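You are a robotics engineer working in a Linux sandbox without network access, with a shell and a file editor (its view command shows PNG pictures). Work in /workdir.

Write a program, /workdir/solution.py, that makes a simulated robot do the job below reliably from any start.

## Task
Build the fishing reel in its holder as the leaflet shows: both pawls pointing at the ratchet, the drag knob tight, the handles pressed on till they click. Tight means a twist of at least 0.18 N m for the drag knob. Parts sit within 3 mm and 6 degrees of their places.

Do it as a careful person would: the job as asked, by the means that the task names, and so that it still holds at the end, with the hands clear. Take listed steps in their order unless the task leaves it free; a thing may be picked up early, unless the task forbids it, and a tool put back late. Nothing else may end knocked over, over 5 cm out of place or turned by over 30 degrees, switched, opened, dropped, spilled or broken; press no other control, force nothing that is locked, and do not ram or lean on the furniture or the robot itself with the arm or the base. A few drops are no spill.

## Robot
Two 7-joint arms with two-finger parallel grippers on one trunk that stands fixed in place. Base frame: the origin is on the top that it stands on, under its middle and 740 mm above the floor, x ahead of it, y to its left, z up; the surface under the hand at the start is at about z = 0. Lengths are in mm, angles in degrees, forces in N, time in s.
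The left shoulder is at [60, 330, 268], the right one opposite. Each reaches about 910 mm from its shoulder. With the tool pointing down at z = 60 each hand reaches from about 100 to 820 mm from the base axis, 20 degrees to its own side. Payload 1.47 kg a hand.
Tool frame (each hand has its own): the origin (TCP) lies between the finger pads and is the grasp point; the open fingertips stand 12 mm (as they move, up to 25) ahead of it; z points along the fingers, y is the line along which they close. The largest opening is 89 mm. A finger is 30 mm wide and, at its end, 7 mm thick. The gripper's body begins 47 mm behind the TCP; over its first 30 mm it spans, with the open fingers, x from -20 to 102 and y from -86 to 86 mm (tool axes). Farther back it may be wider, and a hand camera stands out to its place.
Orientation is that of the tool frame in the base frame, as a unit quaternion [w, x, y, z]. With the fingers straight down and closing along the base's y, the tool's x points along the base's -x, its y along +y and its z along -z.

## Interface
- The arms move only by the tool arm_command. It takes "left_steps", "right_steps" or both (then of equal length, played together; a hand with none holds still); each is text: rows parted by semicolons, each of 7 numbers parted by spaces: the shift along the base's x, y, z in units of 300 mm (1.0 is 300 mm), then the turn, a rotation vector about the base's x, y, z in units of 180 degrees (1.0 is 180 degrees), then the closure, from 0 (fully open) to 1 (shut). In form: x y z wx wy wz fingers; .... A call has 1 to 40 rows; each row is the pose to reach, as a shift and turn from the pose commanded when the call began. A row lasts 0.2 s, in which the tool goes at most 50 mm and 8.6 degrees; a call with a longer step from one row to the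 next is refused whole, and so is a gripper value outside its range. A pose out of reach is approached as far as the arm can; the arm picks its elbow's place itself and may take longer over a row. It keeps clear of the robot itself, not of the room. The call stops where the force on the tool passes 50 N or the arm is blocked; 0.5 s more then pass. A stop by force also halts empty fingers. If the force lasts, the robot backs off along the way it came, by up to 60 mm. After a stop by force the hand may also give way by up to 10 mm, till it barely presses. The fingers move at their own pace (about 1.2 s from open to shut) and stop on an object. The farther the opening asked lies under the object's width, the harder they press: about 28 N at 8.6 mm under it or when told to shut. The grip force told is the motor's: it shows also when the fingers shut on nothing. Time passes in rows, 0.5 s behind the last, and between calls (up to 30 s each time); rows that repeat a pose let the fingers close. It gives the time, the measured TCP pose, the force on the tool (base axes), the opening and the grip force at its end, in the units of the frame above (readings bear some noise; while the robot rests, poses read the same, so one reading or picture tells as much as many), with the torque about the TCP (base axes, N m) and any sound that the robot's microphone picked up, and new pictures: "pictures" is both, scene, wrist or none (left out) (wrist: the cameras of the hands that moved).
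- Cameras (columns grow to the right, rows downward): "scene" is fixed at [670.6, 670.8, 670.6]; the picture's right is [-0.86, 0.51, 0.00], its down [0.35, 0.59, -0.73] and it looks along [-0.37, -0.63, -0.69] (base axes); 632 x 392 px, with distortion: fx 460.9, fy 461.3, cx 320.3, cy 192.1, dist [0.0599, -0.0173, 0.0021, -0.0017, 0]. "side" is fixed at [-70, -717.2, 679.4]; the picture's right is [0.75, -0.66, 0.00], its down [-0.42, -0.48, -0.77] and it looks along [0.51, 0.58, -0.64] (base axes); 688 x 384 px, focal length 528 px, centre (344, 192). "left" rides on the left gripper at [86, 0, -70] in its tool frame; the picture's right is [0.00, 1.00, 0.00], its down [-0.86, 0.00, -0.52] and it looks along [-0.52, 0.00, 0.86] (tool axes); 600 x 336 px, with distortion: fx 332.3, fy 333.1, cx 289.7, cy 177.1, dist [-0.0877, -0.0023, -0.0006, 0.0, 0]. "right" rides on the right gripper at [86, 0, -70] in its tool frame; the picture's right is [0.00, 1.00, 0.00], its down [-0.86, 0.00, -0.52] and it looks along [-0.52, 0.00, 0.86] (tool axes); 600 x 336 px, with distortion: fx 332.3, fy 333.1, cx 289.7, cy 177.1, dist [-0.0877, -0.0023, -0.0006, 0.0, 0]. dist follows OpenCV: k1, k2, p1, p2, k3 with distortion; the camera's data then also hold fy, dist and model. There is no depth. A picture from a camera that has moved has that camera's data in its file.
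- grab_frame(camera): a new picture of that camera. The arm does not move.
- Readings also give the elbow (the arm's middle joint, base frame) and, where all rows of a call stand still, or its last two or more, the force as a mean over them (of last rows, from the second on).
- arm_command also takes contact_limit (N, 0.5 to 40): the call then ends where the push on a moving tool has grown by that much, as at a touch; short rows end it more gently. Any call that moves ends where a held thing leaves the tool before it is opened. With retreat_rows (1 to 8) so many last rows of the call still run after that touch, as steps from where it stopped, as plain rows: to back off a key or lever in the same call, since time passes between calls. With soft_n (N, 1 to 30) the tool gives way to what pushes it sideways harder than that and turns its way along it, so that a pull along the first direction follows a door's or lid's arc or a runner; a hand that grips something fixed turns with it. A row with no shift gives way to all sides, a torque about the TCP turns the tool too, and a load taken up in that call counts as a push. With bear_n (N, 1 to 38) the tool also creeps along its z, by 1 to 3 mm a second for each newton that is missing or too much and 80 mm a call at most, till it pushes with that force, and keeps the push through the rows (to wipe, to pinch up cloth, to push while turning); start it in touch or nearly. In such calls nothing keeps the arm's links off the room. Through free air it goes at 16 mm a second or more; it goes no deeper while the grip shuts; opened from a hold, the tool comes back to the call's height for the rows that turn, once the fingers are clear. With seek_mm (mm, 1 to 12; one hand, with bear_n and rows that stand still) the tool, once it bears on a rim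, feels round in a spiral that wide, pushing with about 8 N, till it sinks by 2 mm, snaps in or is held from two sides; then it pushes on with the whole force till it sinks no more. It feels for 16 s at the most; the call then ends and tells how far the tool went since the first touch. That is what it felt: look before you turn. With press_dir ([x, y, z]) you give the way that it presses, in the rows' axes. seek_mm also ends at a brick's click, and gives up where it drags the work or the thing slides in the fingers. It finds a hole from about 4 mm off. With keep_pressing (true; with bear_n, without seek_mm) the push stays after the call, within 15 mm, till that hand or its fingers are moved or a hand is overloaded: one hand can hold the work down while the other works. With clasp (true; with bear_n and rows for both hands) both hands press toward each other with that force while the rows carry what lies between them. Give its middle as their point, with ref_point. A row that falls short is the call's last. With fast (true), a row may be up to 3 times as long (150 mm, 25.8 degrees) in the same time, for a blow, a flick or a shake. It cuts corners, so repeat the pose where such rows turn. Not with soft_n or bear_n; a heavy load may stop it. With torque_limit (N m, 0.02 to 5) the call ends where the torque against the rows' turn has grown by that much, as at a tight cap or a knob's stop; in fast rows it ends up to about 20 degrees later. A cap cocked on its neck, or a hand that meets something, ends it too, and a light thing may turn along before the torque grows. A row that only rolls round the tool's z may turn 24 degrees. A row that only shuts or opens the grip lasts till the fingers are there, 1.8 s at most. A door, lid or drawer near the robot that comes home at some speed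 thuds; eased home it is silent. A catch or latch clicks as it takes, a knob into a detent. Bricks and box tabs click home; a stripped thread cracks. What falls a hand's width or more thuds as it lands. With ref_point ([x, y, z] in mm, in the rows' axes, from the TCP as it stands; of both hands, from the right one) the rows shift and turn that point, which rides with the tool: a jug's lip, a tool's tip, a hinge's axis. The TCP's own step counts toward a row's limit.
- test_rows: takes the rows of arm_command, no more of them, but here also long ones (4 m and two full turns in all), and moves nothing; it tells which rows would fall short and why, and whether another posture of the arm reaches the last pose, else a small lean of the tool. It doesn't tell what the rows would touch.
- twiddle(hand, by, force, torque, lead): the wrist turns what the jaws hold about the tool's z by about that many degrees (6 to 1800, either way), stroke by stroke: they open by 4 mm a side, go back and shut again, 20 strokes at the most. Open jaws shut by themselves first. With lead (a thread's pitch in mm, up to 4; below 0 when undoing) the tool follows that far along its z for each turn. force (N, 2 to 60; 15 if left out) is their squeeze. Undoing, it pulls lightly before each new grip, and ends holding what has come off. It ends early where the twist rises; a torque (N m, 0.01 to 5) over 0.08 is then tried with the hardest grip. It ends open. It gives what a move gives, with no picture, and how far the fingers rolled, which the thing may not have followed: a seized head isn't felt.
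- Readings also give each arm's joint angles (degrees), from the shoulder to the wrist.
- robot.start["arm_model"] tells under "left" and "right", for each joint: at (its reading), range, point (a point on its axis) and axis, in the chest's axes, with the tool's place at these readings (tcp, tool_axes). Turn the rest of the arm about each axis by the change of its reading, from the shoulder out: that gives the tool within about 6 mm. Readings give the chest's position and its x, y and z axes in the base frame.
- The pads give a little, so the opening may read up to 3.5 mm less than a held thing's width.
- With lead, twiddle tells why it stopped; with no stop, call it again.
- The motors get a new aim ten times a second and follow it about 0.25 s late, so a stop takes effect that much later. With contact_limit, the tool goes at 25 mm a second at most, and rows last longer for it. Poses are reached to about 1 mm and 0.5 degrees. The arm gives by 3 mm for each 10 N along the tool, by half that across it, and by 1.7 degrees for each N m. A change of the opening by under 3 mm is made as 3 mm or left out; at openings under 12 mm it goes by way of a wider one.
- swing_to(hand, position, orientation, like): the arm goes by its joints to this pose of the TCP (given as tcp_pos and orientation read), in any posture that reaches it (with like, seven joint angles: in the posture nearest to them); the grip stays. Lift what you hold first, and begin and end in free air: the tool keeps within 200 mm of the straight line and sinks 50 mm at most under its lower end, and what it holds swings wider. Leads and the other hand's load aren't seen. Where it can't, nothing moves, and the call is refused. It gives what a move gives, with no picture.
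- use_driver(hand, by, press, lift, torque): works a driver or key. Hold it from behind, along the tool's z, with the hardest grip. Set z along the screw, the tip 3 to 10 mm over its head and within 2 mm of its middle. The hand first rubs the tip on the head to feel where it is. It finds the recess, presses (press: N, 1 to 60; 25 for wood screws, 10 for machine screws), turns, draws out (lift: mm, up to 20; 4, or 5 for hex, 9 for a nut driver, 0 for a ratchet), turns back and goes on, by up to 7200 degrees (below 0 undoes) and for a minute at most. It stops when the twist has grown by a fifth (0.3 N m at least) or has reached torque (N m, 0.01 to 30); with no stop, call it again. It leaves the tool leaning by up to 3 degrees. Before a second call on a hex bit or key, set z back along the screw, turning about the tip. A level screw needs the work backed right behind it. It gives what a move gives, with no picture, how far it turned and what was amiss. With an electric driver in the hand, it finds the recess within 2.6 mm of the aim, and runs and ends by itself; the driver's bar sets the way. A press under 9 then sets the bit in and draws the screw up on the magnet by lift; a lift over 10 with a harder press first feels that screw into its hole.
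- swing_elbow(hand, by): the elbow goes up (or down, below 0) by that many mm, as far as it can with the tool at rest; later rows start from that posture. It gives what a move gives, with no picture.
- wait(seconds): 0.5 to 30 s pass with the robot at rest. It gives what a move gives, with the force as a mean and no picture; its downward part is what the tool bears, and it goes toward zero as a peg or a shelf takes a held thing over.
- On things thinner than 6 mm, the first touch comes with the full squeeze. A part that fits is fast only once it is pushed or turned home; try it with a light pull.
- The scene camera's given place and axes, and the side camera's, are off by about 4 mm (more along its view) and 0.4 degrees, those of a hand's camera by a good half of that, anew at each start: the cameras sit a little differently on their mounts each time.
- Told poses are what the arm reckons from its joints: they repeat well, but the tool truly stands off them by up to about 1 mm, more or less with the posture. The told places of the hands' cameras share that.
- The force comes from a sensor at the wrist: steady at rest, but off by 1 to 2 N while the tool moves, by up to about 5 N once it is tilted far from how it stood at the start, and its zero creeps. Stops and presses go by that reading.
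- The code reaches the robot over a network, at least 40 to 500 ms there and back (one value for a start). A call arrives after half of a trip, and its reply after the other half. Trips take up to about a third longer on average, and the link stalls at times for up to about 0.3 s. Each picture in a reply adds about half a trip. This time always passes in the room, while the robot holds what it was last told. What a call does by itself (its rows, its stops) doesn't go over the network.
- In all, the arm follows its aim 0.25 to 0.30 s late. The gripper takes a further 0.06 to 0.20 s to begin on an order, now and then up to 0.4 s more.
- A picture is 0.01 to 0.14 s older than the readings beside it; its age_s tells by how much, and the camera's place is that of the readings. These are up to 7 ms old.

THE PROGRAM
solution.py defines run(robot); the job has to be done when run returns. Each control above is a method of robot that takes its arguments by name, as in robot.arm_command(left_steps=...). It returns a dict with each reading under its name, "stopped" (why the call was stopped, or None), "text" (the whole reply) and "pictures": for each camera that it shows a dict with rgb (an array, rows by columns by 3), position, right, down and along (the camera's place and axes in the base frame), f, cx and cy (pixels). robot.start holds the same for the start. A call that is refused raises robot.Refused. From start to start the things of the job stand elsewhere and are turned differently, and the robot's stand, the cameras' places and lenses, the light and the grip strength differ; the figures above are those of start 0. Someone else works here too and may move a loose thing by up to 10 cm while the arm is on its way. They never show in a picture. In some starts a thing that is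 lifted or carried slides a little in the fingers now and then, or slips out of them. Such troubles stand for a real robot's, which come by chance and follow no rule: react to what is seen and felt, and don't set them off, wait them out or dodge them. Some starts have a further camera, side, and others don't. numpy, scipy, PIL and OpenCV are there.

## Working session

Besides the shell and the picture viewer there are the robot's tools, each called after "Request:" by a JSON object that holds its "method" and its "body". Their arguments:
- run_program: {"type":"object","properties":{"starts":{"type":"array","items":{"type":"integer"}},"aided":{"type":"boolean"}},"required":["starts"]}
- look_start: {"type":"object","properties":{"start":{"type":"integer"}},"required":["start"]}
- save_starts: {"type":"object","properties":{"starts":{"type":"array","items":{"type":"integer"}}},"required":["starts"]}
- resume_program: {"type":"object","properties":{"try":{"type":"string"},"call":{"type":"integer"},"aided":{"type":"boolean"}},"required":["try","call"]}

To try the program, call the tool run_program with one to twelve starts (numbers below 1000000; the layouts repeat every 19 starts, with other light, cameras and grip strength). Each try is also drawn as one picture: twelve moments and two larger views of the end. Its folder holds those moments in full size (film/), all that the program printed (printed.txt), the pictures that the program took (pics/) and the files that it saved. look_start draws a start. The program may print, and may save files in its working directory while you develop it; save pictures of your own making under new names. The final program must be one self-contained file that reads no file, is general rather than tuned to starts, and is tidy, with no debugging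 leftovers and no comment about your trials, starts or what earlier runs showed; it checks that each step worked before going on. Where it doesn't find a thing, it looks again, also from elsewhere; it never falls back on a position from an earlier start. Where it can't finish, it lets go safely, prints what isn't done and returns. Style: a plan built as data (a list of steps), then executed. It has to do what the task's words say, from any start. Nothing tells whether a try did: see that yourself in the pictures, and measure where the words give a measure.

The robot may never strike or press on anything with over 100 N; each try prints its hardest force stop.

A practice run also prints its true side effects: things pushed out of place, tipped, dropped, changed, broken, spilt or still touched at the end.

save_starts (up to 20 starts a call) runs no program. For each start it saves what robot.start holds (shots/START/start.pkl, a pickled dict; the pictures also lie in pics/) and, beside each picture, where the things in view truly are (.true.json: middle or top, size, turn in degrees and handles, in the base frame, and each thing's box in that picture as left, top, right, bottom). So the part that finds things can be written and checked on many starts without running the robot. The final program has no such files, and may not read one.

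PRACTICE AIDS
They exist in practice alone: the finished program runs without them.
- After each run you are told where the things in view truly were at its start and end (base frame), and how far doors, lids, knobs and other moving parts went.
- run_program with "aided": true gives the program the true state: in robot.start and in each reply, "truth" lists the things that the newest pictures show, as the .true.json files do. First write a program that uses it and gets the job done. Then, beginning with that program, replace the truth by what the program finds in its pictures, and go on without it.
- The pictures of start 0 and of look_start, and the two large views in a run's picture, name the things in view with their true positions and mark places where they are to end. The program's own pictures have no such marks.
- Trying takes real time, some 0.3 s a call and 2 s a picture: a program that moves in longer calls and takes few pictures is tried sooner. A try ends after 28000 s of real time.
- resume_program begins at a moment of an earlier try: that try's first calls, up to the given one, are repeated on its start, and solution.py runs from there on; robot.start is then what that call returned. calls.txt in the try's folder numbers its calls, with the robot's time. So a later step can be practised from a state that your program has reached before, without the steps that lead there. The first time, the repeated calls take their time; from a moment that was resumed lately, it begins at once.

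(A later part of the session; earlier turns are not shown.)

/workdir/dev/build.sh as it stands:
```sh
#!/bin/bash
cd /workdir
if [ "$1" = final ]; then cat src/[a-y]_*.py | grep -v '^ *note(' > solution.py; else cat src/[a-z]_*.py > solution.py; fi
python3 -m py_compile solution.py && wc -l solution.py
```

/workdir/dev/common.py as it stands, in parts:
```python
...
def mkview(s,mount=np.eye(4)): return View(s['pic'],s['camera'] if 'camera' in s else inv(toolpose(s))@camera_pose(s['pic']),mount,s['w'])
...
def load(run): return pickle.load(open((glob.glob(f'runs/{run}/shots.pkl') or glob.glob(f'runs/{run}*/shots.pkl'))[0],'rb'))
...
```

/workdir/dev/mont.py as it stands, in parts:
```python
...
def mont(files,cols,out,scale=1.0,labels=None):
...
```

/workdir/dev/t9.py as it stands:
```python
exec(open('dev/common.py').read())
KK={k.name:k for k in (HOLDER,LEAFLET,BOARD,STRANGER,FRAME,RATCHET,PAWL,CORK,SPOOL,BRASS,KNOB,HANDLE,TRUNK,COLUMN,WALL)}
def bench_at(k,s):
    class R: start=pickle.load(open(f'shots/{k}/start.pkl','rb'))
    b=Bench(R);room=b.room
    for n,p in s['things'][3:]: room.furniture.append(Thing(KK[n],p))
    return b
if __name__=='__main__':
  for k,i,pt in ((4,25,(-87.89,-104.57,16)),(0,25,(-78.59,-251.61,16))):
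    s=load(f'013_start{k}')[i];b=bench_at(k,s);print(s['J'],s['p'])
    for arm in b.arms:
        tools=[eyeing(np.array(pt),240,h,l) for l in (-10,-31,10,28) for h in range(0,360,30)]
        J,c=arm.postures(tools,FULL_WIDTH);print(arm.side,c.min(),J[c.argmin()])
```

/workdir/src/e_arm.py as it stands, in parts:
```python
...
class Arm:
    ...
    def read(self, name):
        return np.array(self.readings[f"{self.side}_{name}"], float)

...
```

View /tmp/m.png

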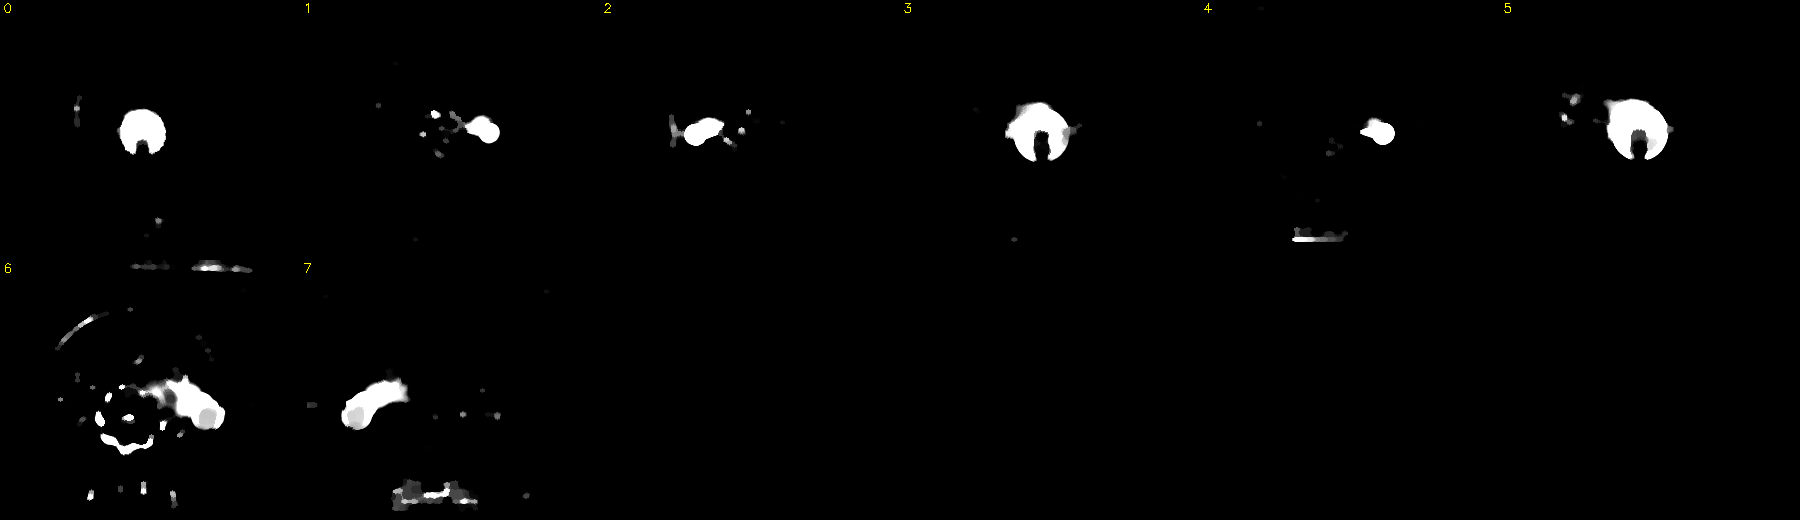

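```bash
cd /workdir && dev/build.sh
```

```text
1668 solution.py
```

Request:
{"method": "run_program", "body": {"starts": [20,21,23,24,25,28,29,30,32,33,36,37]}}

```text
start 20: the program ran to its end; ended at 997 s after 569 calls; force stops 0; side effects: none; picture: runs/022_start20/film.png
truly, at the start (base frame, mm): reel frame middle [200.0, 90.0, 37.0], turned -79.0 degrees; brass ratchet middle [286.0, 292.0, 7.0], turned 0.0 degrees; steel pawl middle [365.0, 216.0, 6.0], turned -147.0 degrees; steel pawl middle [307.0, 223.0, 6.0], turned -116.0 degrees; cork washer middle [424.0, 137.0, 23.0], turned -79.0 degrees; reel spool middle [329.0, -351.0, 19.0], turned 37.0 degrees; brass washer middle [438.0, 69.0, 22.0], turned -79.0 degrees; drag knob middle [246.0, -233.0, 8.0], turned 163.0 degrees; reel handle middle [212.0, -342.0, 8.0], turned 87.0 degrees; reel handle middle [458.0, -406.0, 8.0], turned -148.0 degrees; peg board middle [431.0, 103.0, 12.0], turned -79.0 degrees; fishing reel leaflet middle [615.0, -170.0, 133.0], turned -88.0 degrees; fishing bobber middle [665.0, 400.0, 15.0], turned -90.0 degrees; fishing bobber middle [615.0, 460.0, 15.0], turned -90.0 degrees
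truly, at the end (base frame, mm): reel frame middle [310.0, -101.0, 53.0], turned -91.0 degrees; brass ratchet middle [324.0, -101.0, 26.0], turned -39.0 degrees; steel pawl middle [325.0, -72.0, 26.0], turned -91.0 degrees; steel pawl middle [324.0, -129.0, 26.0], turned 89.0 degrees; cork washer middle [324.0, -101.0, 35.0], turned -122.0 degrees; reel spool middle [324.0, -101.0, 56.0], turned 88.0 degrees; brass washer middle [324.0, -101.0, 75.0], turned -106.0 degrees; drag knob middle [324.0, -101.0, 85.0], turned 168.0 degrees; reel handle middle [325.0, -61.0, 76.0], turned -155.0 degrees; reel handle middle [323.0, -141.0, 76.0], turned 69.0 degrees
The reel is built.

start 21: the program ran to its end; ended at 1459 s after 882 calls; force stops 0; side effects: none; picture: runs/022_start21/film.png
truly, at the start (base frame, mm): reel frame middle [287.0, 222.0, 37.0], turned 91.0 degrees; brass ratchet middle [326.0, 435.0, 7.0], turned 118.0 degrees; steel pawl middle [268.0, 353.0, 6.0], turned 47.0 degrees; steel pawl middle [403.0, 396.0, 6.0], turned 15.0 degrees; cork washer middle [435.0, 324.0, 23.0], turned -107.0 degrees; reel spool middle [285.0, -129.0, 19.0], turned -105.0 degrees; brass washer middle [415.0, 257.0, 22.0], turned -107.0 degrees; drag knob middle [433.0, -126.0, 8.0], turned 58.0 degrees; reel handle middle [336.0, -369.0, 8.0], turned -69.0 degrees; reel handle middle [544.0, -218.0, 8.0], turned -68.0 degrees; fishing reel leaflet middle [631.0, 56.0, 133.0], turned -91.0 degrees; peg board middle [425.0, 291.0, 12.0], turned -107.0 degrees
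truly, at the end (base frame, mm): reel frame middle [360.0, 49.0, 53.0], turned -90.0 degrees; brass ratchet middle [374.0, 49.0, 26.0], turned 52.0 degrees; steel pawl middle [374.0, 20.0, 26.0], turned 90.0 degrees; steel pawl middle [375.0, 77.0, 26.0], turned -90.0 degrees; cork washer middle [375.0, 48.0, 35.0], turned -151.0 degrees; reel spool middle [374.0, 49.0, 56.0], turned -91.0 degrees; brass washer middle [374.0, 49.0, 75.0], turned -135.0 degrees; drag knob middle [374.0, 49.0, 85.0], turned 63.0 degrees; reel handle middle [375.0, 89.0, 76.0], turned 65.0 degrees; reel handle middle [374.0, 9.0, 76.0], turned -64.0 degrees
put the frame on the holder: the frame slipped out of the fingers
put the handle on the spool: the handle slipped out of the fingers
put the handle on the spool: the handle slipped out of the fingers
put the handle on the spool: the handle slipped out of the fingers
The reel is built.

start 23: the program ran to its end; ended at 971 s after 548 calls; force stops 0; side effects: none; picture: runs/022_start23/film.png
truly, at the start (base frame, mm): reel frame middle [252.0, 129.0, 37.0], turned -39.0 degrees; brass ratchet middle [277.0, 335.0, 7.0], turned -5.0 degrees; steel pawl middle [219.0, 280.0, 6.0], turned 65.0 degrees; steel pawl middle [389.0, 230.0, 6.0], turned 45.0 degrees; cork washer middle [489.0, 192.0, 23.0], turned -116.0 degrees; reel spool middle [222.0, -240.0, 19.0], turned 51.0 degrees; brass washer middle [459.0, 129.0, 22.0], turned -116.0 degrees; drag knob middle [470.0, -259.0, 8.0], turned 39.0 degrees; reel handle middle [460.0, -314.0, 8.0], turned 110.0 degrees; reel handle middle [462.0, -406.0, 8.0], turned 100.0 degrees; peg board middle [474.0, 161.0, 12.0], turned -116.0 degrees; fishing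 reel leaflet middle [656.0, -77.0, 133.0], turned -87.0 degrees
truly, at the end (base frame, mm): reel frame middle [360.0, -51.0, 53.0], turned -90.0 degrees; brass ratchet middle [375.0, -51.0, 26.0], turned -42.0 degrees; steel pawl middle [374.0, -23.0, 26.0], turned -90.0 degrees; steel pawl middle [375.0, -80.0, 26.0], turned 90.0 degrees; cork washer middle [375.0, -51.0, 35.0], turned -151.0 degrees; reel spool middle [375.0, -51.0, 56.0], turned -90.0 degrees; brass washer middle [374.0, -51.0, 75.0], turned -137.0 degrees; drag knob middle [374.0, -51.0, 85.0], turned 67.0 degrees; reel handle middle [375.0, -11.0, 76.0], turned 36.0 degrees; reel handle middle [375.0, -91.0, 76.0], turned 44.0 degrees
The reel is built.

start 24: the program ran to its end; ended at 1652 s after 1002 calls; force stops 0; side effects: none; picture: runs/022_start24/film.png
truly, at the start (base frame, mm): reel frame middle [234.0, 188.0, 37.0], turned -38.0 degrees; brass ratchet middle [317.0, 355.0, 7.0], turned 88.0 degrees; steel pawl middle [359.0, 249.0, 6.0], turned 0.0 degrees; steel pawl middle [376.0, 360.0, 6.0], turned 21.0 degrees; cork washer middle [448.0, 254.0, 23.0], turned -91.0 degrees; reel spool middle [395.0, -115.0, 19.0], turned -60.0 degrees; brass washer middle [447.0, 184.0, 22.0], turned -91.0 degrees; drag knob middle [452.0, -246.0, 8.0], turned -15.0 degrees; reel handle middle [341.0, -219.0, 8.0], turned -35.0 degrees; reel handle middle [359.0, -332.0, 8.0], turned 16.0 degrees; fishing reel leaflet middle [641.0, 128.0, 133.0], turned -98.0 degrees; peg board middle [447.0, 219.0, 12.0], turned -91.0 degrees
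truly, at the end (base frame, mm): reel frame middle [362.0, 50.0, 53.0], turned -90.0 degrees; brass ratchet middle [376.0, 50.0, 27.0], turned 28.0 degrees; steel pawl middle [376.0, 21.0, 26.0], turned 89.0 degrees; cork washer middle [376.0, 49.0, 36.0], turned -121.0 degrees; reel spool middle [377.0, 50.0, 57.0], turned -90.0 degrees; brass washer middle [376.0, 50.0, 75.0], turned -120.0 degrees; drag knob middle [452.0, -246.0, 8.0], turned -15.0 degrees; reel handle middle [341.0, -219.0, 8.0], turned -35.0 degrees; reel handle middle [359.0, -332.0, 8.0], turned 16.0 degrees
put the drag knob on the frame: no drag knob is to be seen
put the drag knob on the frame: no drag knob is to be seen
put the drag knob on the frame: no drag knob is to be seen
put the drag knob on the frame: no drag knob is to be seen
Not done: put the drag knob on the frame; tighten the drag knob; put the handle on the spool; press the handle

start 25: the program ran to its end; ended at 1075 s after 608 calls; force stops 0; side effects: none; picture: runs/022_start25/film.png
truly, at the start (base frame, mm): reel frame middle [246.0, 444.0, 37.0], turned -106.0 degrees; brass ratchet middle [186.0, 185.0, 7.0], turned 25.0 degrees; steel pawl middle [276.0, 247.0, 6.0], turned 174.0 degrees; steel pawl middle [376.0, 218.0, 6.0], turned 75.0 degrees; cork washer middle [444.0, 278.0, 23.0], turned -73.0 degrees; reel spool middle [164.0, -141.0, 19.0], turned -139.0 degrees; brass washer middle [464.0, 211.0, 22.0], turned -73.0 degrees; drag knob middle [486.0, -124.0, 8.0], turned -50.0 degrees; reel handle middle [373.0, -236.0, 8.0], turned 155.0 degrees; reel handle middle [409.0, -310.0, 8.0], turned 107.0 degrees; fishing reel leaflet middle [640.0, 91.0, 133.0], turned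 -88.0 degrees; peg board middle [454.0, 245.0, 12.0], turned -73.0 degrees; fishing bobber middle [665.0, 610.0, 15.0], turned -90.0 degrees; fishing bobber middle [715.0, 550.0, 15.0], turned -90.0 degrees
truly, at the end (base frame, mm): reel frame middle [360.0, 49.0, 53.0], turned -91.0 degrees; cork washer middle [374.0, 48.0, 35.0], turned -105.0 degrees; reel spool middle [374.0, 49.0, 56.0], turned 89.0 degrees; brass washer middle [374.0, 49.0, 75.0], turned -106.0 degrees; drag knob middle [374.0, 49.0, 85.0], turned -40.0 degrees; reel handle middle [375.0, 89.0, 76.0], turned 64.0 degrees; reel handle middle [374.0, 9.0, 76.0], turned 45.0 degrees
The reel is built.

start 28: the program ran to its end; ended at 1531 s after 957 calls; force stops 0; side effects: none; picture: runs/022_start28/film.png
truly, at the start (base frame, mm): reel frame middle [441.0, 348.0, 37.0], turned 144.0 degrees; brass ratchet middle [45.0, 229.0, 7.0], turned 145.0 degrees; steel pawl middle [151.0, 216.0, 6.0], turned -29.0 degrees; steel pawl middle [231.0, 219.0, 6.0], turned 111.0 degrees; cork washer middle [308.0, 183.0, 23.0], turned -58.0 degrees; reel spool middle [249.0, -280.0, 19.0], turned -100.0 degrees; brass washer middle [345.0, 124.0, 22.0], turned -58.0 degrees; drag knob middle [367.0, -251.0, 8.0], turned 36.0 degrees; reel handle middle [72.0, -214.0, 8.0], turned -27.0 degrees; reel handle middle [362.0, -341.0, 8.0], turned 74.0 degrees; fishing reel leaflet middle [541.0, -39.0, 133.0], turned -87.0 degrees; peg board middle [326.0, 154.0, 12.0], turned -58.0 degrees
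truly, at the end (base frame, mm): reel frame middle [260.0, -51.0, 53.0], turned -91.0 degrees; brass ratchet middle [274.0, -51.0, 26.0], turned -156.0 degrees; steel pawl middle [274.0, -80.0, 26.0], turned 89.0 degrees; steel pawl middle [274.0, -23.0, 26.0], turned -90.0 degrees; cork washer middle [274.0, -51.0, 35.0], turned -121.0 degrees; reel spool middle [274.0, -51.0, 56.0], turned 89.0 degrees; brass washer middle [274.0, -51.0, 75.0], turned -77.0 degrees; drag knob middle [274.0, -51.0, 85.0], turned 63.0 degrees; reel handle middle [275.0, -11.0, 76.0], turned 85.0 degrees; reel handle middle [274.0, -91.0, 76.0], turned 54.0 degrees
put the pawl on the frame: the pawl slipped out of the fingers
put the pawl on the frame: the pawl slipped out of the fingers
put the pawl on the frame: the pawl is no longer where it was
put the handle on the spool: there is no clear way for the arm
The reel is built.

start 29: the program ran to its end; ended at 1067 s after 598 calls; force stops 0; side effects: none; picture: runs/022_start29/film.png
truly, at the start (base frame, mm): reel frame middle [332.0, 156.0, 37.0], turned 58.0 degrees; brass ratchet middle [356.0, 357.0, 7.0], turned -164.0 degrees; steel pawl middle [188.0, 308.0, 6.0], turned -60.0 degrees; steel pawl middle [464.0, 313.0, 6.0], turned 22.0 degrees; cork washer middle [463.0, 201.0, 23.0], turned -90.0 degrees; reel spool middle [579.0, -347.0, 19.0], turned 150.0 degrees; brass washer middle [463.0, 131.0, 22.0], turned -90.0 degrees; drag knob middle [415.0, -198.0, 8.0], turned 62.0 degrees; reel handle middle [295.0, -348.0, 8.0], turned -138.0 degrees; reel handle middle [436.0, -276.0, 8.0], turned 56.0 degrees; peg board middle [463.0, 166.0, 12.0], turned -90.0 degrees; fishing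 reel leaflet middle [642.0, -36.0, 133.0], turned -96.0 degrees
truly, at the end (base frame, mm): reel frame middle [362.0, -51.0, 53.0], turned -90.0 degrees; brass ratchet middle [376.0, -51.0, 26.0], turned 143.0 degrees; steel pawl middle [376.0, -22.0, 26.0], turned -90.0 degrees; cork washer middle [376.0, -51.0, 35.0], turned -90.0 degrees; reel spool middle [376.0, -50.0, 56.0], turned -90.0 degrees; brass washer middle [376.0, -51.0, 75.0], turned -150.0 degrees; drag knob middle [376.0, -51.0, 85.0], turned 80.0 degrees; reel handle middle [376.0, -10.0, 76.0], turned 44.0 degrees; reel handle middle [376.0, -90.0, 76.0], turned 73.0 degrees
The reel is built.

start 30: the program ran to its end; ended at 1064 s after 624 calls; force stops 0; side effects: none; picture: runs/022_start30/film.png
truly, at the start (base frame, mm): reel frame middle [190.0, 70.0, 37.0], turned -96.0 degrees; brass ratchet middle [288.0, 196.0, 7.0], turned 167.0 degrees; steel pawl middle [409.0, 229.0, 6.0], turned 135.0 degrees; steel pawl middle [580.0, 100.0, 6.0], turned 163.0 degrees; cork washer middle [396.0, 74.0, 23.0], turned -103.0 degrees; reel spool middle [377.0, -517.0, 19.0], turned -111.0 degrees; brass washer middle [380.0, 6.0, 22.0], turned -103.0 degrees; drag knob middle [468.0, -275.0, 8.0], turned -113.0 degrees; reel handle middle [415.0, -306.0, 8.0], turned 140.0 degrees; reel handle middle [381.0, -417.0, 8.0], turned 159.0 degrees; peg board middle [388.0, 40.0, 12.0], turned -103.0 degrees; fishing reel leaflet middle [653.0, -175.0, 133.0], turned -85.0 degrees
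truly, at the end (base frame, mm): reel frame middle [361.0, -151.0, 53.0], turned -90.0 degrees; brass ratchet middle [376.0, -151.0, 26.0], turned 140.0 degrees; steel pawl middle [375.0, -179.0, 26.0], turned 89.0 degrees; steel pawl middle [376.0, -123.0, 26.0], turned -90.0 degrees; cork washer middle [376.0, -151.0, 35.0], turned -136.0 degrees; reel spool middle [376.0, -151.0, 56.0], turned -91.0 degrees; brass washer middle [376.0, -151.0, 75.0], turned -121.0 degrees; drag knob middle [375.0, -151.0, 85.0], turned -100.0 degrees; reel handle middle [376.0, -111.0, 76.0], turned 34.0 degrees; reel handle middle [375.0, -191.0, 76.0], turned -111.0 degrees
put the handle on the spool: the handle is no longer where it was
The reel is built.

start 32: the program ran to its end; ended at 1231 s after 599 calls; force stops 0; side effects: none; picture: runs/022_start32/film.png
truly, at the start (base frame, mm): reel frame middle [282.0, 121.0, 37.0], turned -172.0 degrees; brass ratchet middle [36.0, 153.0, 7.0], turned -26.0 degrees; steel pawl middle [269.0, 289.0, 6.0], turned -47.0 degrees; steel pawl middle [360.0, 294.0, 6.0], turned 147.0 degrees; cork washer middle [405.0, 163.0, 23.0], turned -72.0 degrees; reel spool middle [250.0, -283.0, 19.0], turned 43.0 degrees; brass washer middle [426.0, 96.0, 22.0], turned -72.0 degrees; drag knob middle [463.0, -148.0, 8.0], turned -36.0 degrees; reel handle middle [464.0, -285.0, 8.0], turned -158.0 degrees; reel handle middle [527.0, -409.0, 8.0], turned 64.0 degrees; fishing bobber middle [665.0, 400.0, 15.0], turned -90.0 degrees; fishing bobber middle [615.0, 460.0, 15.0], turned -90.0 degrees; fishing reel leaflet middle [614.0, -38.0, 133.0], turned -88.0 degrees; peg board middle [416.0, 129.0, 12.0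], turned -72.0 degrees
truly, at the end (base frame, mm): reel frame middle [311.0, -101.0, 53.0], turned -90.0 degrees; brass ratchet middle [325.0, -101.0, 26.0], turned -122.0 degrees; steel pawl middle [325.0, -130.0, 26.0], turned 89.0 degrees; cork washer middle [325.0, -101.0, 35.0], turned -106.0 degrees; reel spool middle [325.0, -101.0, 56.0], turned -91.0 degrees; brass washer middle [325.0, -101.0, 75.0], turned -90.0 degrees; drag knob middle [325.0, -101.0, 85.0], turned -43.0 degrees; reel handle middle [324.0, -141.0, 76.0], turned 76.0 degrees; reel handle middle [325.0, -61.0, 76.0], turned 35.0 degrees
The reel is built.

start 33: the program ran to its end; ended at 1571 s after 965 calls; force stops 0; side effects: none; picture: runs/022_start33/film.png
truly, at the start (base frame, mm): reel frame middle [237.0, 174.0, 37.0], turned -104.0 degrees; brass ratchet middle [315.0, 358.0, 7.0], turned 4.0 degrees; steel pawl middle [239.0, 302.0, 6.0], turned -55.0 degrees; steel pawl middle [553.0, 286.0, 6.0], turned -174.0 degrees; cork washer middle [417.0, 236.0, 23.0], turned -92.0 degrees; reel spool middle [282.0, -161.0, 19.0], turned -153.0 degrees; brass washer middle [414.0, 166.0, 22.0], turned -92.0 degrees; drag knob middle [401.0, -173.0, 8.0], turned 179.0 degrees; reel handle middle [262.0, -318.0, 8.0], turned 100.0 degrees; reel handle middle [405.0, -366.0, 8.0], turned 73.0 degrees; fishing reel leaflet middle [573.0, 44.0, 133.0], turned -87.0 degrees; peg board middle [415.0, 201.0, 12.0], turned -92.0 degrees
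truly, at the end (base frame, mm): reel frame middle [312.0, 0.0, 53.0], turned -90.0 degrees; brass ratchet middle [327.0, 0.0, 27.0], turned -52.0 degrees; steel pawl middle [326.0, -28.0, 26.0], turned 90.0 degrees; steel pawl middle [326.0, 29.0, 26.0], turned -90.0 degrees; cork washer middle [295.0, 1.0, 26.0], turned 72.0 degrees; reel spool middle [282.0, -161.0, 19.0], turned -153.0 degrees; brass washer middle [414.0, 166.0, 22.0], turned -92.0 degrees; drag knob middle [401.0, -173.0, 8.0], turned 179.0 degrees; reel handle middle [262.0, -318.0, 8.0], turned 100.0 degrees; reel handle middle [405.0, -366.0, 8.0], turned 73.0 degrees
put the cork washer on the frame: no cork washer is to be seen
put the cork washer on the frame: no cork washer is to be seen
put the cork washer on the frame: no cork washer is to be seen
put the cork washer on the frame: no cork washer is to be seen
Not done: put the cork washer on the frame; put the spool on the frame; put the brass washer on the frame; put

start 36: the program ran to its end; ended at 1122 s after 639 calls; force stops 0; side effects: none; picture: runs/022_start36/film.png
truly, at the start (base frame, mm): reel frame middle [210.0, 182.0, 37.0], turned -75.0 degrees; brass ratchet middle [345.0, 376.0, 7.0], turned 153.0 degrees; steel pawl middle [308.0, 299.0, 6.0], turned -96.0 degrees; steel pawl middle [502.0, 219.0, 6.0], turned -42.0 degrees; cork washer middle [404.0, 161.0, 23.0], turned -75.0 degrees; reel spool middle [379.0, -226.0, 19.0], turned -147.0 degrees; brass washer middle [422.0, 94.0, 22.0], turned -75.0 degrees; drag knob middle [509.0, -143.0, 8.0], turned -158.0 degrees; reel handle middle [374.0, -373.0, 8.0], turned -121.0 degrees; reel handle middle [548.0, -315.0, 8.0],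 turned -72.0 degrees; peg board middle [413.0, 128.0, 12.0], turned -75.0 degrees; fishing reel leaflet middle [659.0, -54.0, 133.0], turned -89.0 degrees
truly, at the end (base frame, mm): reel frame middle [361.0, -50.0, 53.0], turned -89.0 degrees; brass ratchet middle [375.0, -51.0, 26.0], turned 95.0 degrees; cork washer middle [375.0, -50.0, 35.0], turned -104.0 degrees; reel spool middle [375.0, -50.0, 56.0], turned -90.0 degrees; brass washer middle [374.0, -50.0, 75.0], turned -88.0 degrees; drag knob middle [375.0, -50.0, 85.0], turned -146.0 degrees; reel handle middle [375.0, -10.0, 76.0], turned -118.0 degrees; reel handle middle [375.0, -90.0, 76.0], turned 56.0 degrees
put the pawl on the frame: the pawl is no longer where it was
The reel is built.

start 37: the program ran to its end; ended at 1362 s after 774 calls; force stops 0; side effects: none; picture: runs/022_start37/film.png
truly, at the start (base frame, mm): reel frame middle [254.0, 257.0, 37.0], turned -63.0 degrees; brass ratchet middle [270.0, 490.0, 7.0], turned 96.0 degrees; steel pawl middle [322.0, 364.0, 6.0], turned -166.0 degrees; steel pawl middle [396.0, 453.0, 6.0], turned 171.0 degrees; cork washer middle [409.0, 252.0, 23.0], turned -92.0 degrees; reel spool middle [120.0, -142.0, 19.0], turned -103.0 degrees; brass washer middle [407.0, 182.0, 22.0], turned -92.0 degrees; drag knob middle [421.0, -130.0, 8.0], turned 58.0 degrees; reel handle middle [186.0, -234.0, 8.0], turned 102.0 degrees; reel handle middle [298.0, -301.0, 8.0], turned -131.0 degrees; peg board middle [408.0, 217.0, 12.0], turned -92.0 degrees; fishing reel leaflet middle [644.0, 38.0, 133.0], turned -92.0 degrees; fishing bobber middle [665.0, 610.0, 15.0], turned -90.0 degrees; fishing bobber middle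 [715.0, 550.0, 15.0], turned -90.0 degrees
truly, at the end (base frame, mm): reel frame middle [361.0, 49.0, 53.0], turned -90.0 degrees; brass ratchet middle [376.0, 49.0, 26.0], turned 17.0 degrees; steel pawl middle [376.0, 20.0, 26.0], turned 90.0 degrees; steel pawl middle [375.0, 77.0, 26.0], turned -90.0 degrees; cork washer middle [376.0, 49.0, 35.0], turned -121.0 degrees; reel spool middle [375.0, 49.0, 56.0], turned 90.0 degrees; brass washer middle [375.0, 49.0, 75.0], turned -105.0 degrees; drag knob middle [375.0, 49.0, 85.0], turned 65.0 degrees; reel handle middle [376.0, 89.0, 76.0], turned 10.0 degrees; reel handle middle [375.0, 9.0, 76.0], turned -106.0 degrees
put the handle on the spool: the arm cannot go there: it found no way there; nothing moved
put the handle on the spool: there is no clear way for the arm
put the handle on the spool: the handle slipped out of the fingers
put the handle on the spool: the handle slipped out of the fingers
The reel is built.
```

```bash
cd /workdir; for k in 21 24 28 33 37; do echo == $k; grep -n -B2 "PRINT.*slipped" runs/022_start$k/log.txt | grep -v "^--" | cut -c1-190; done; grep -h PRINT runs/022_start{24,33}/log.txt | cut -c1-120 | uniq -f4 -c
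```

```text
== 21
45- 143.7 #22 c95 reply left stopped in row 8 (left hand): the held thing left the tool; the commanded pose is now the measured one {} [272.40 221.60 162.90]
46- 143.7 #22 c95 
47: 143.7 #22 c95 PRINT put the frame on the holder: the frame slipped out of the fingers
289- 927.2 #106 c545 reply right stopped (right hand): the held thing left the tool; the commanded pose is now the measured one {'heard': 'thud'} [359.50 20.00 198.80]
290- 927.2 #106 c545 
291: 927.2 #106 c545 PRINT put the handle on the spool: the handle slipped out of the fingers
334-1067.8 #127 c632 reply right stopped (right hand): the held thing left the tool; the commanded pose is now the measured one {'heard': 'thud'} [545.60 -383.30 229.20]
335-1067.8 #127 c632 
336:1067.8 #127 c632 PRINT put the handle on the spool: the handle slipped out of the fingers
413-1275.4 #154 c764 reply right stopped in row 6 (right hand): the held thing left the tool; the commanded pose is now the measured one {} [394.80 -142.80 108.80]
414-1275.4 #154 c764 
415:1275.4 #154 c764 PRINT put the handle on the spool: the handle slipped out of the fingers
== 24
== 28
143- 402.9 #50 c252 reply left stopped in row 6 (left hand): the held thing left the tool; the commanded pose is now the measured one {} [274.30 -80.60 145.30]
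144- 402.9 #50 c252 
145: 402.9 #50 c252 PRINT put the pawl on the frame: the pawl slipped out of the fingers
176- 509.0 #63 c316 reply left stopped (left hand): the held thing left the tool; the commanded pose is now the measured one {'heard': 'thud'} [242.80 34.00 165.00]
177- 509.0 #63 c316 
178: 509.0 #63 c316 PRINT put the pawl on the frame: the pawl slipped out of the fingers
== 33
149- 477.0 #60 c277 reply left stopped (left hand): the held thing left the tool; the commanded pose is now the measured one {} [334.50 10.90 135.70]
150- 477.0 #60 c277 
151: 477.0 #60 c277 PRINT put the cork washer on the frame: the cork washer slipped out of the fingers
== 37
283- 891.8 #88 c490 reply right stopped (right hand): the held thing left the tool; the commanded pose is now the measured one {} [355.70 -183.80 132.90]
284- 891.8 #88 c490 
285: 891.8 #88 c490 PRINT put the handle on the spool: the handle slipped out of the fingers
316- 993.4 #103 c550 reply left stopped in row 7 (left hand): the held thing left the tool; the commanded pose is now the measured one {} [261.10 -259.40 121.00]
317- 993.4 #103 c550 
318: 993.4 #103 c550 PRINT put the handle on the spool: the handle slipped out of the fingers
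      8  690.4 #92 c401 PRINT put the drag knob on the frame: no drag knob is to be seen
      1 1652.1 #263 c1002 PRINT Not done: put the drag knob on the frame; tighten the drag knob; put the handle on the spool; pr
      1  477.0 #60 c277 PRINT put the cork washer on the frame: the cork washer slipped out of the fingers
      1  511.7 #63 c292 PRINT put the cork washer on the frame: the cork washer is no longer where it was
      6  700.3 #94 c410 PRINT put the cork washer on the frame: no cork washer is to be seen
      1 1571.1 #244 c963 PRINT Not done: put the cork washer on the frame; put the spool on the frame; put the brass washer on t
```

```bash
cd /workdir && grep -n "recognise\|specks\|STEP put the drag" runs/022_start24/log.txt | cut -c1-230 | sed -n '1,22p'
```

```text
20:  58.9 #9 c37 specks [[237.5 202.5] [ 395. -115.] [447.5 220. ] [ 360.48 -330.17] [ 454.06 -243.2 ] [ 340.22 -218.59] [356.79 249.91] [317.1  358.79] [374.9  358.53] [729.33 554.77]] 777.50
39: 130.5 #20 c84 recognise [237.5 202.5   0. ] [[frame[241.61 198.28 0.00 y-37.5 t0.0] 0.79] [spool[244.34 201.03 0.00 y43.7 t0.0] 0.21]] 0.83
57: 199.4 #27 c117 recognise [ 340.22 -218.59    0.  ] [[handle[350.69 -227.60 7.73 y144.3 t88.0] 0.81] [handle[330.81 -211.94 7.73 y-40.3 t88.0] 0.52]] 0.83
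58: 199.4 #27 c117 recognise [ 360.48 -330.17    0.  ] [[handle[370.15 -328.89 7.73 y-163.0 t88.0] 0.78] [handle[345.86 -336.73 7.73 y18.8 t88.0] 0.65]] 0.84
59: 199.4 #27 c117 recognise [ 454.06 -243.2     0.  ] [[brass washer[456.16 -251.77 0.00 y0.0 t0.0] 0.14]] 0.76
61: 206.3 #28 c121 recognise [356.79 249.91   0.  ] [[pawl[354.30 247.49 0.00 y-1.8 t0.0] 0.80]] 0.82
65: 217.8 #29 c127 recognise [317.1  358.79   0.  ] [[ratchet[316.28 354.81 0.00 y13.2 t0.0] 0.54] [drag knob[316.49 352.40 0.00 y29.1 t0.0] 0.32] [cork washer[316.33 357.61 0.00 y0.0 t0.0] 0.28]] 0.83
66: 217.8 #29 c127 recognise [374.9  358.53   0.  ] [[pawl[372.05 357.95 -0.00 y20.4 t0.0] 0.82]] 0.79
116: 373.0 #48 c216 recognise [447.5 220.    0. ] [[peg board[446.93 219.01 0.00 y89.5 t0.0] 0.51]] 0.83
136: 430.3 #55 c249 recognise [ 395. -115.    0.] [[spool[394.74 -116.02 0.00 y120.3 t0.0] 0.83] [frame[392.33 -112.25 0.00 y-97.0 t0.0] 0.19]] 0.84
173: 548.1 #67 c312 STEP put the drag knob on the frame 0
176: 556.1 #68 c317 recognise [729.33 554.77   0.  ] [[cork washer[716.35 550.53 0.00 y0.0 t0.0] 0.21] [drag knob[714.54 549.15 0.00 y13.1 t0.0] 0.21] [ratchet[713.41 549.11 0.00 y7.6 t0.0] 0.11]] 0.84
189: 608.6 #78 c350 specks [[447.5 217.5] [ 357.88 -333.26] [ 453.14 -249.32] [ 339.63 -220.39] [727.71 551.5 ]] 780.00
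191: 614.3 #79 c354 recognise [ 339.63 -220.39    0.  ] [[handle[350.66 -227.27 7.73 y145.1 t88.0] 0.76] [handle[330.67 -211.72 7.73 y-40.5 t88.0] 0.50]] 0.83
192: 614.3 #79 c354 recognise [ 357.88 -333.26    0.  ] [[handle[369.96 -328.60 7.73 y-163.3 t88.0] 0.76] [handle[345.40 -335.72 7.73 y16.3 t88.0] 0.60] [brass washer[357.59 -336.04 0.00 y0.0 t0.0] 0.18]] 0.83
193: 614.3 #79 c354 recognise [ 453.14 -249.32    0.  ] [[brass washer[457.22 -248.85 0.00 y0.0 t0.0] 0.15]] 0.75
196: 624.5 #80 c359 recognise [727.71 551.5    0.  ] [[cork washer[716.05 550.94 0.00 y0.0 t0.0] 0.22] [drag knob[714.51 549.11 0.00 y29.9 t0.0] 0.21] [ratchet[713.86 548.54 0.00 y4.6 t0.0] 0.12]] 0.84
209: 676.2 #90 c392 specks [[447.5 217.5] [ 357.72 -333.21] [ 453.1  -247.59] [ 339.42 -220.03] [723.31 554.51]] 777.50
211: 681.1 #91 c396 recognise [ 339.42 -220.03    0.  ] [[handle[350.69 -227.57 7.73 y144.7 t88.0] 0.77] [handle[330.77 -212.01 7.73 y-40.2 t88.0] 0.49]] 0.82
212: 681.1 #91 c396 recognise [ 357.72 -333.21    0.  ] [[handle[370.07 -328.78 7.73 y-162.5 t88.0] 0.80] [handle[345.81 -337.00 7.73 y19.0 t88.0] 0.63]] 0.84
213: 681.1 #91 c396 recognise [ 453.1  -247.59    0.  ] [[brass washer[458.31 -249.46 0.00 y0.0 t0.0] 0.15]] 0.76
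216: 690.4 #92 c401 recognise [723.31 554.51   0.  ] [[drag knob[714.31 549.19 0.00 y18.4 t0.0] 0.23] [cork washer[716.57 550.37 0.00 y0.0 t0.0] 0.23] [ratchet[713.59 548.56 -0.00 y5.3 t0.0] 0.11]] 0.84
```

```bash
cd /workdir && cat > /tmp/v4.py <<'EOF'
exec(open('dev/t9.py').read().split("if __name__")[0])
ims=[];S=load('022_start24')
for i in (27,79):
    v=mkview(S[i],S[i]['mount']);ims+=[v.image[...,::-1].astype(np.uint8),cv2.cvtColor((v.foreign*255).astype(np.uint8),cv2.COLOR_GRAY2BGR)]
S=load('022_start33')
for i in (61,63):
    v=mkview(S[i],S[i]['mount']);ims+=[v.image[...,::-1].astype(np.uint8)]
mont(ims,3,'/tmp/m.png',1)
EOF
python3 /tmp/v4.py; sed -n '152,166p' runs/022_start33/log.txt | cut -c1-200
```

```text
 477.0 #60 c277 STEP put the cork washer on the frame 1
 482.4 #60 c279 went left [ 57. -11.   1. 142. -14.  44.  68.] [-3.  0.  3. -0.  0. -0. -0.]
 483.7 #61 c281 reel holder[324.24 0.51 -0.16 y0.3 t0.0] 0.70
 483.7 #61 c281 frame [1.28 0.07 16.00 y-90.0 t0.0] 0.70
 483.7 #61 c281 check cork washer[324.91 1.15 32.86 y-89.7 t0.0] 0.23 [-0.56 -0.61  0.02] 0.00 [0.23]
 487.0 #61 c283 went left [ 57. -11.   1. 142. -14.  44.  68.] [-3.  0.  3. -0.  0. -0. -0.]
 488.3 #62 c285 reel holder[324.20 0.47 -0.14 y0.3 t0.0] 0.69
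 488.3 #62 c285 frame [1.29 0.13 16.00 y-90.0 t0.0] 0.67
 488.3 #62 c285 recognise [293.24   1.71  19.86] [[cork washer[293.05 1.03 19.86 y0.0 t0.0] 0.49]] 0.64
 501.8 #62 c287 went left [ -8. -27.   2. 139.  -7.  65.  -1.] [ 0.  0. -0. -0. -0. -0. -0.]
 504.1 #62 c288 went left [-69. -44.  -0. 137.  -0.  87. -69.] [ 2. -0. -1. -0. -1.  0.  1.]
 507.3 #62 c289 went right [ -1. -26.  -4. 141. -12.  63. -86.] [ 0. -0. -1.  0. -0. -0.  0.]
 510.4 #62 c290 went right [  66.   -9.   -7.  145.  -23.   38. -103.] [ 0.  0. -0. -0.  0.  0. -0.]
 511.7 #63 c292 pick look cork washer[296.20 0.84 19.86 y0.0 t0.0] 0.36
 511.7 #63 c292 
```

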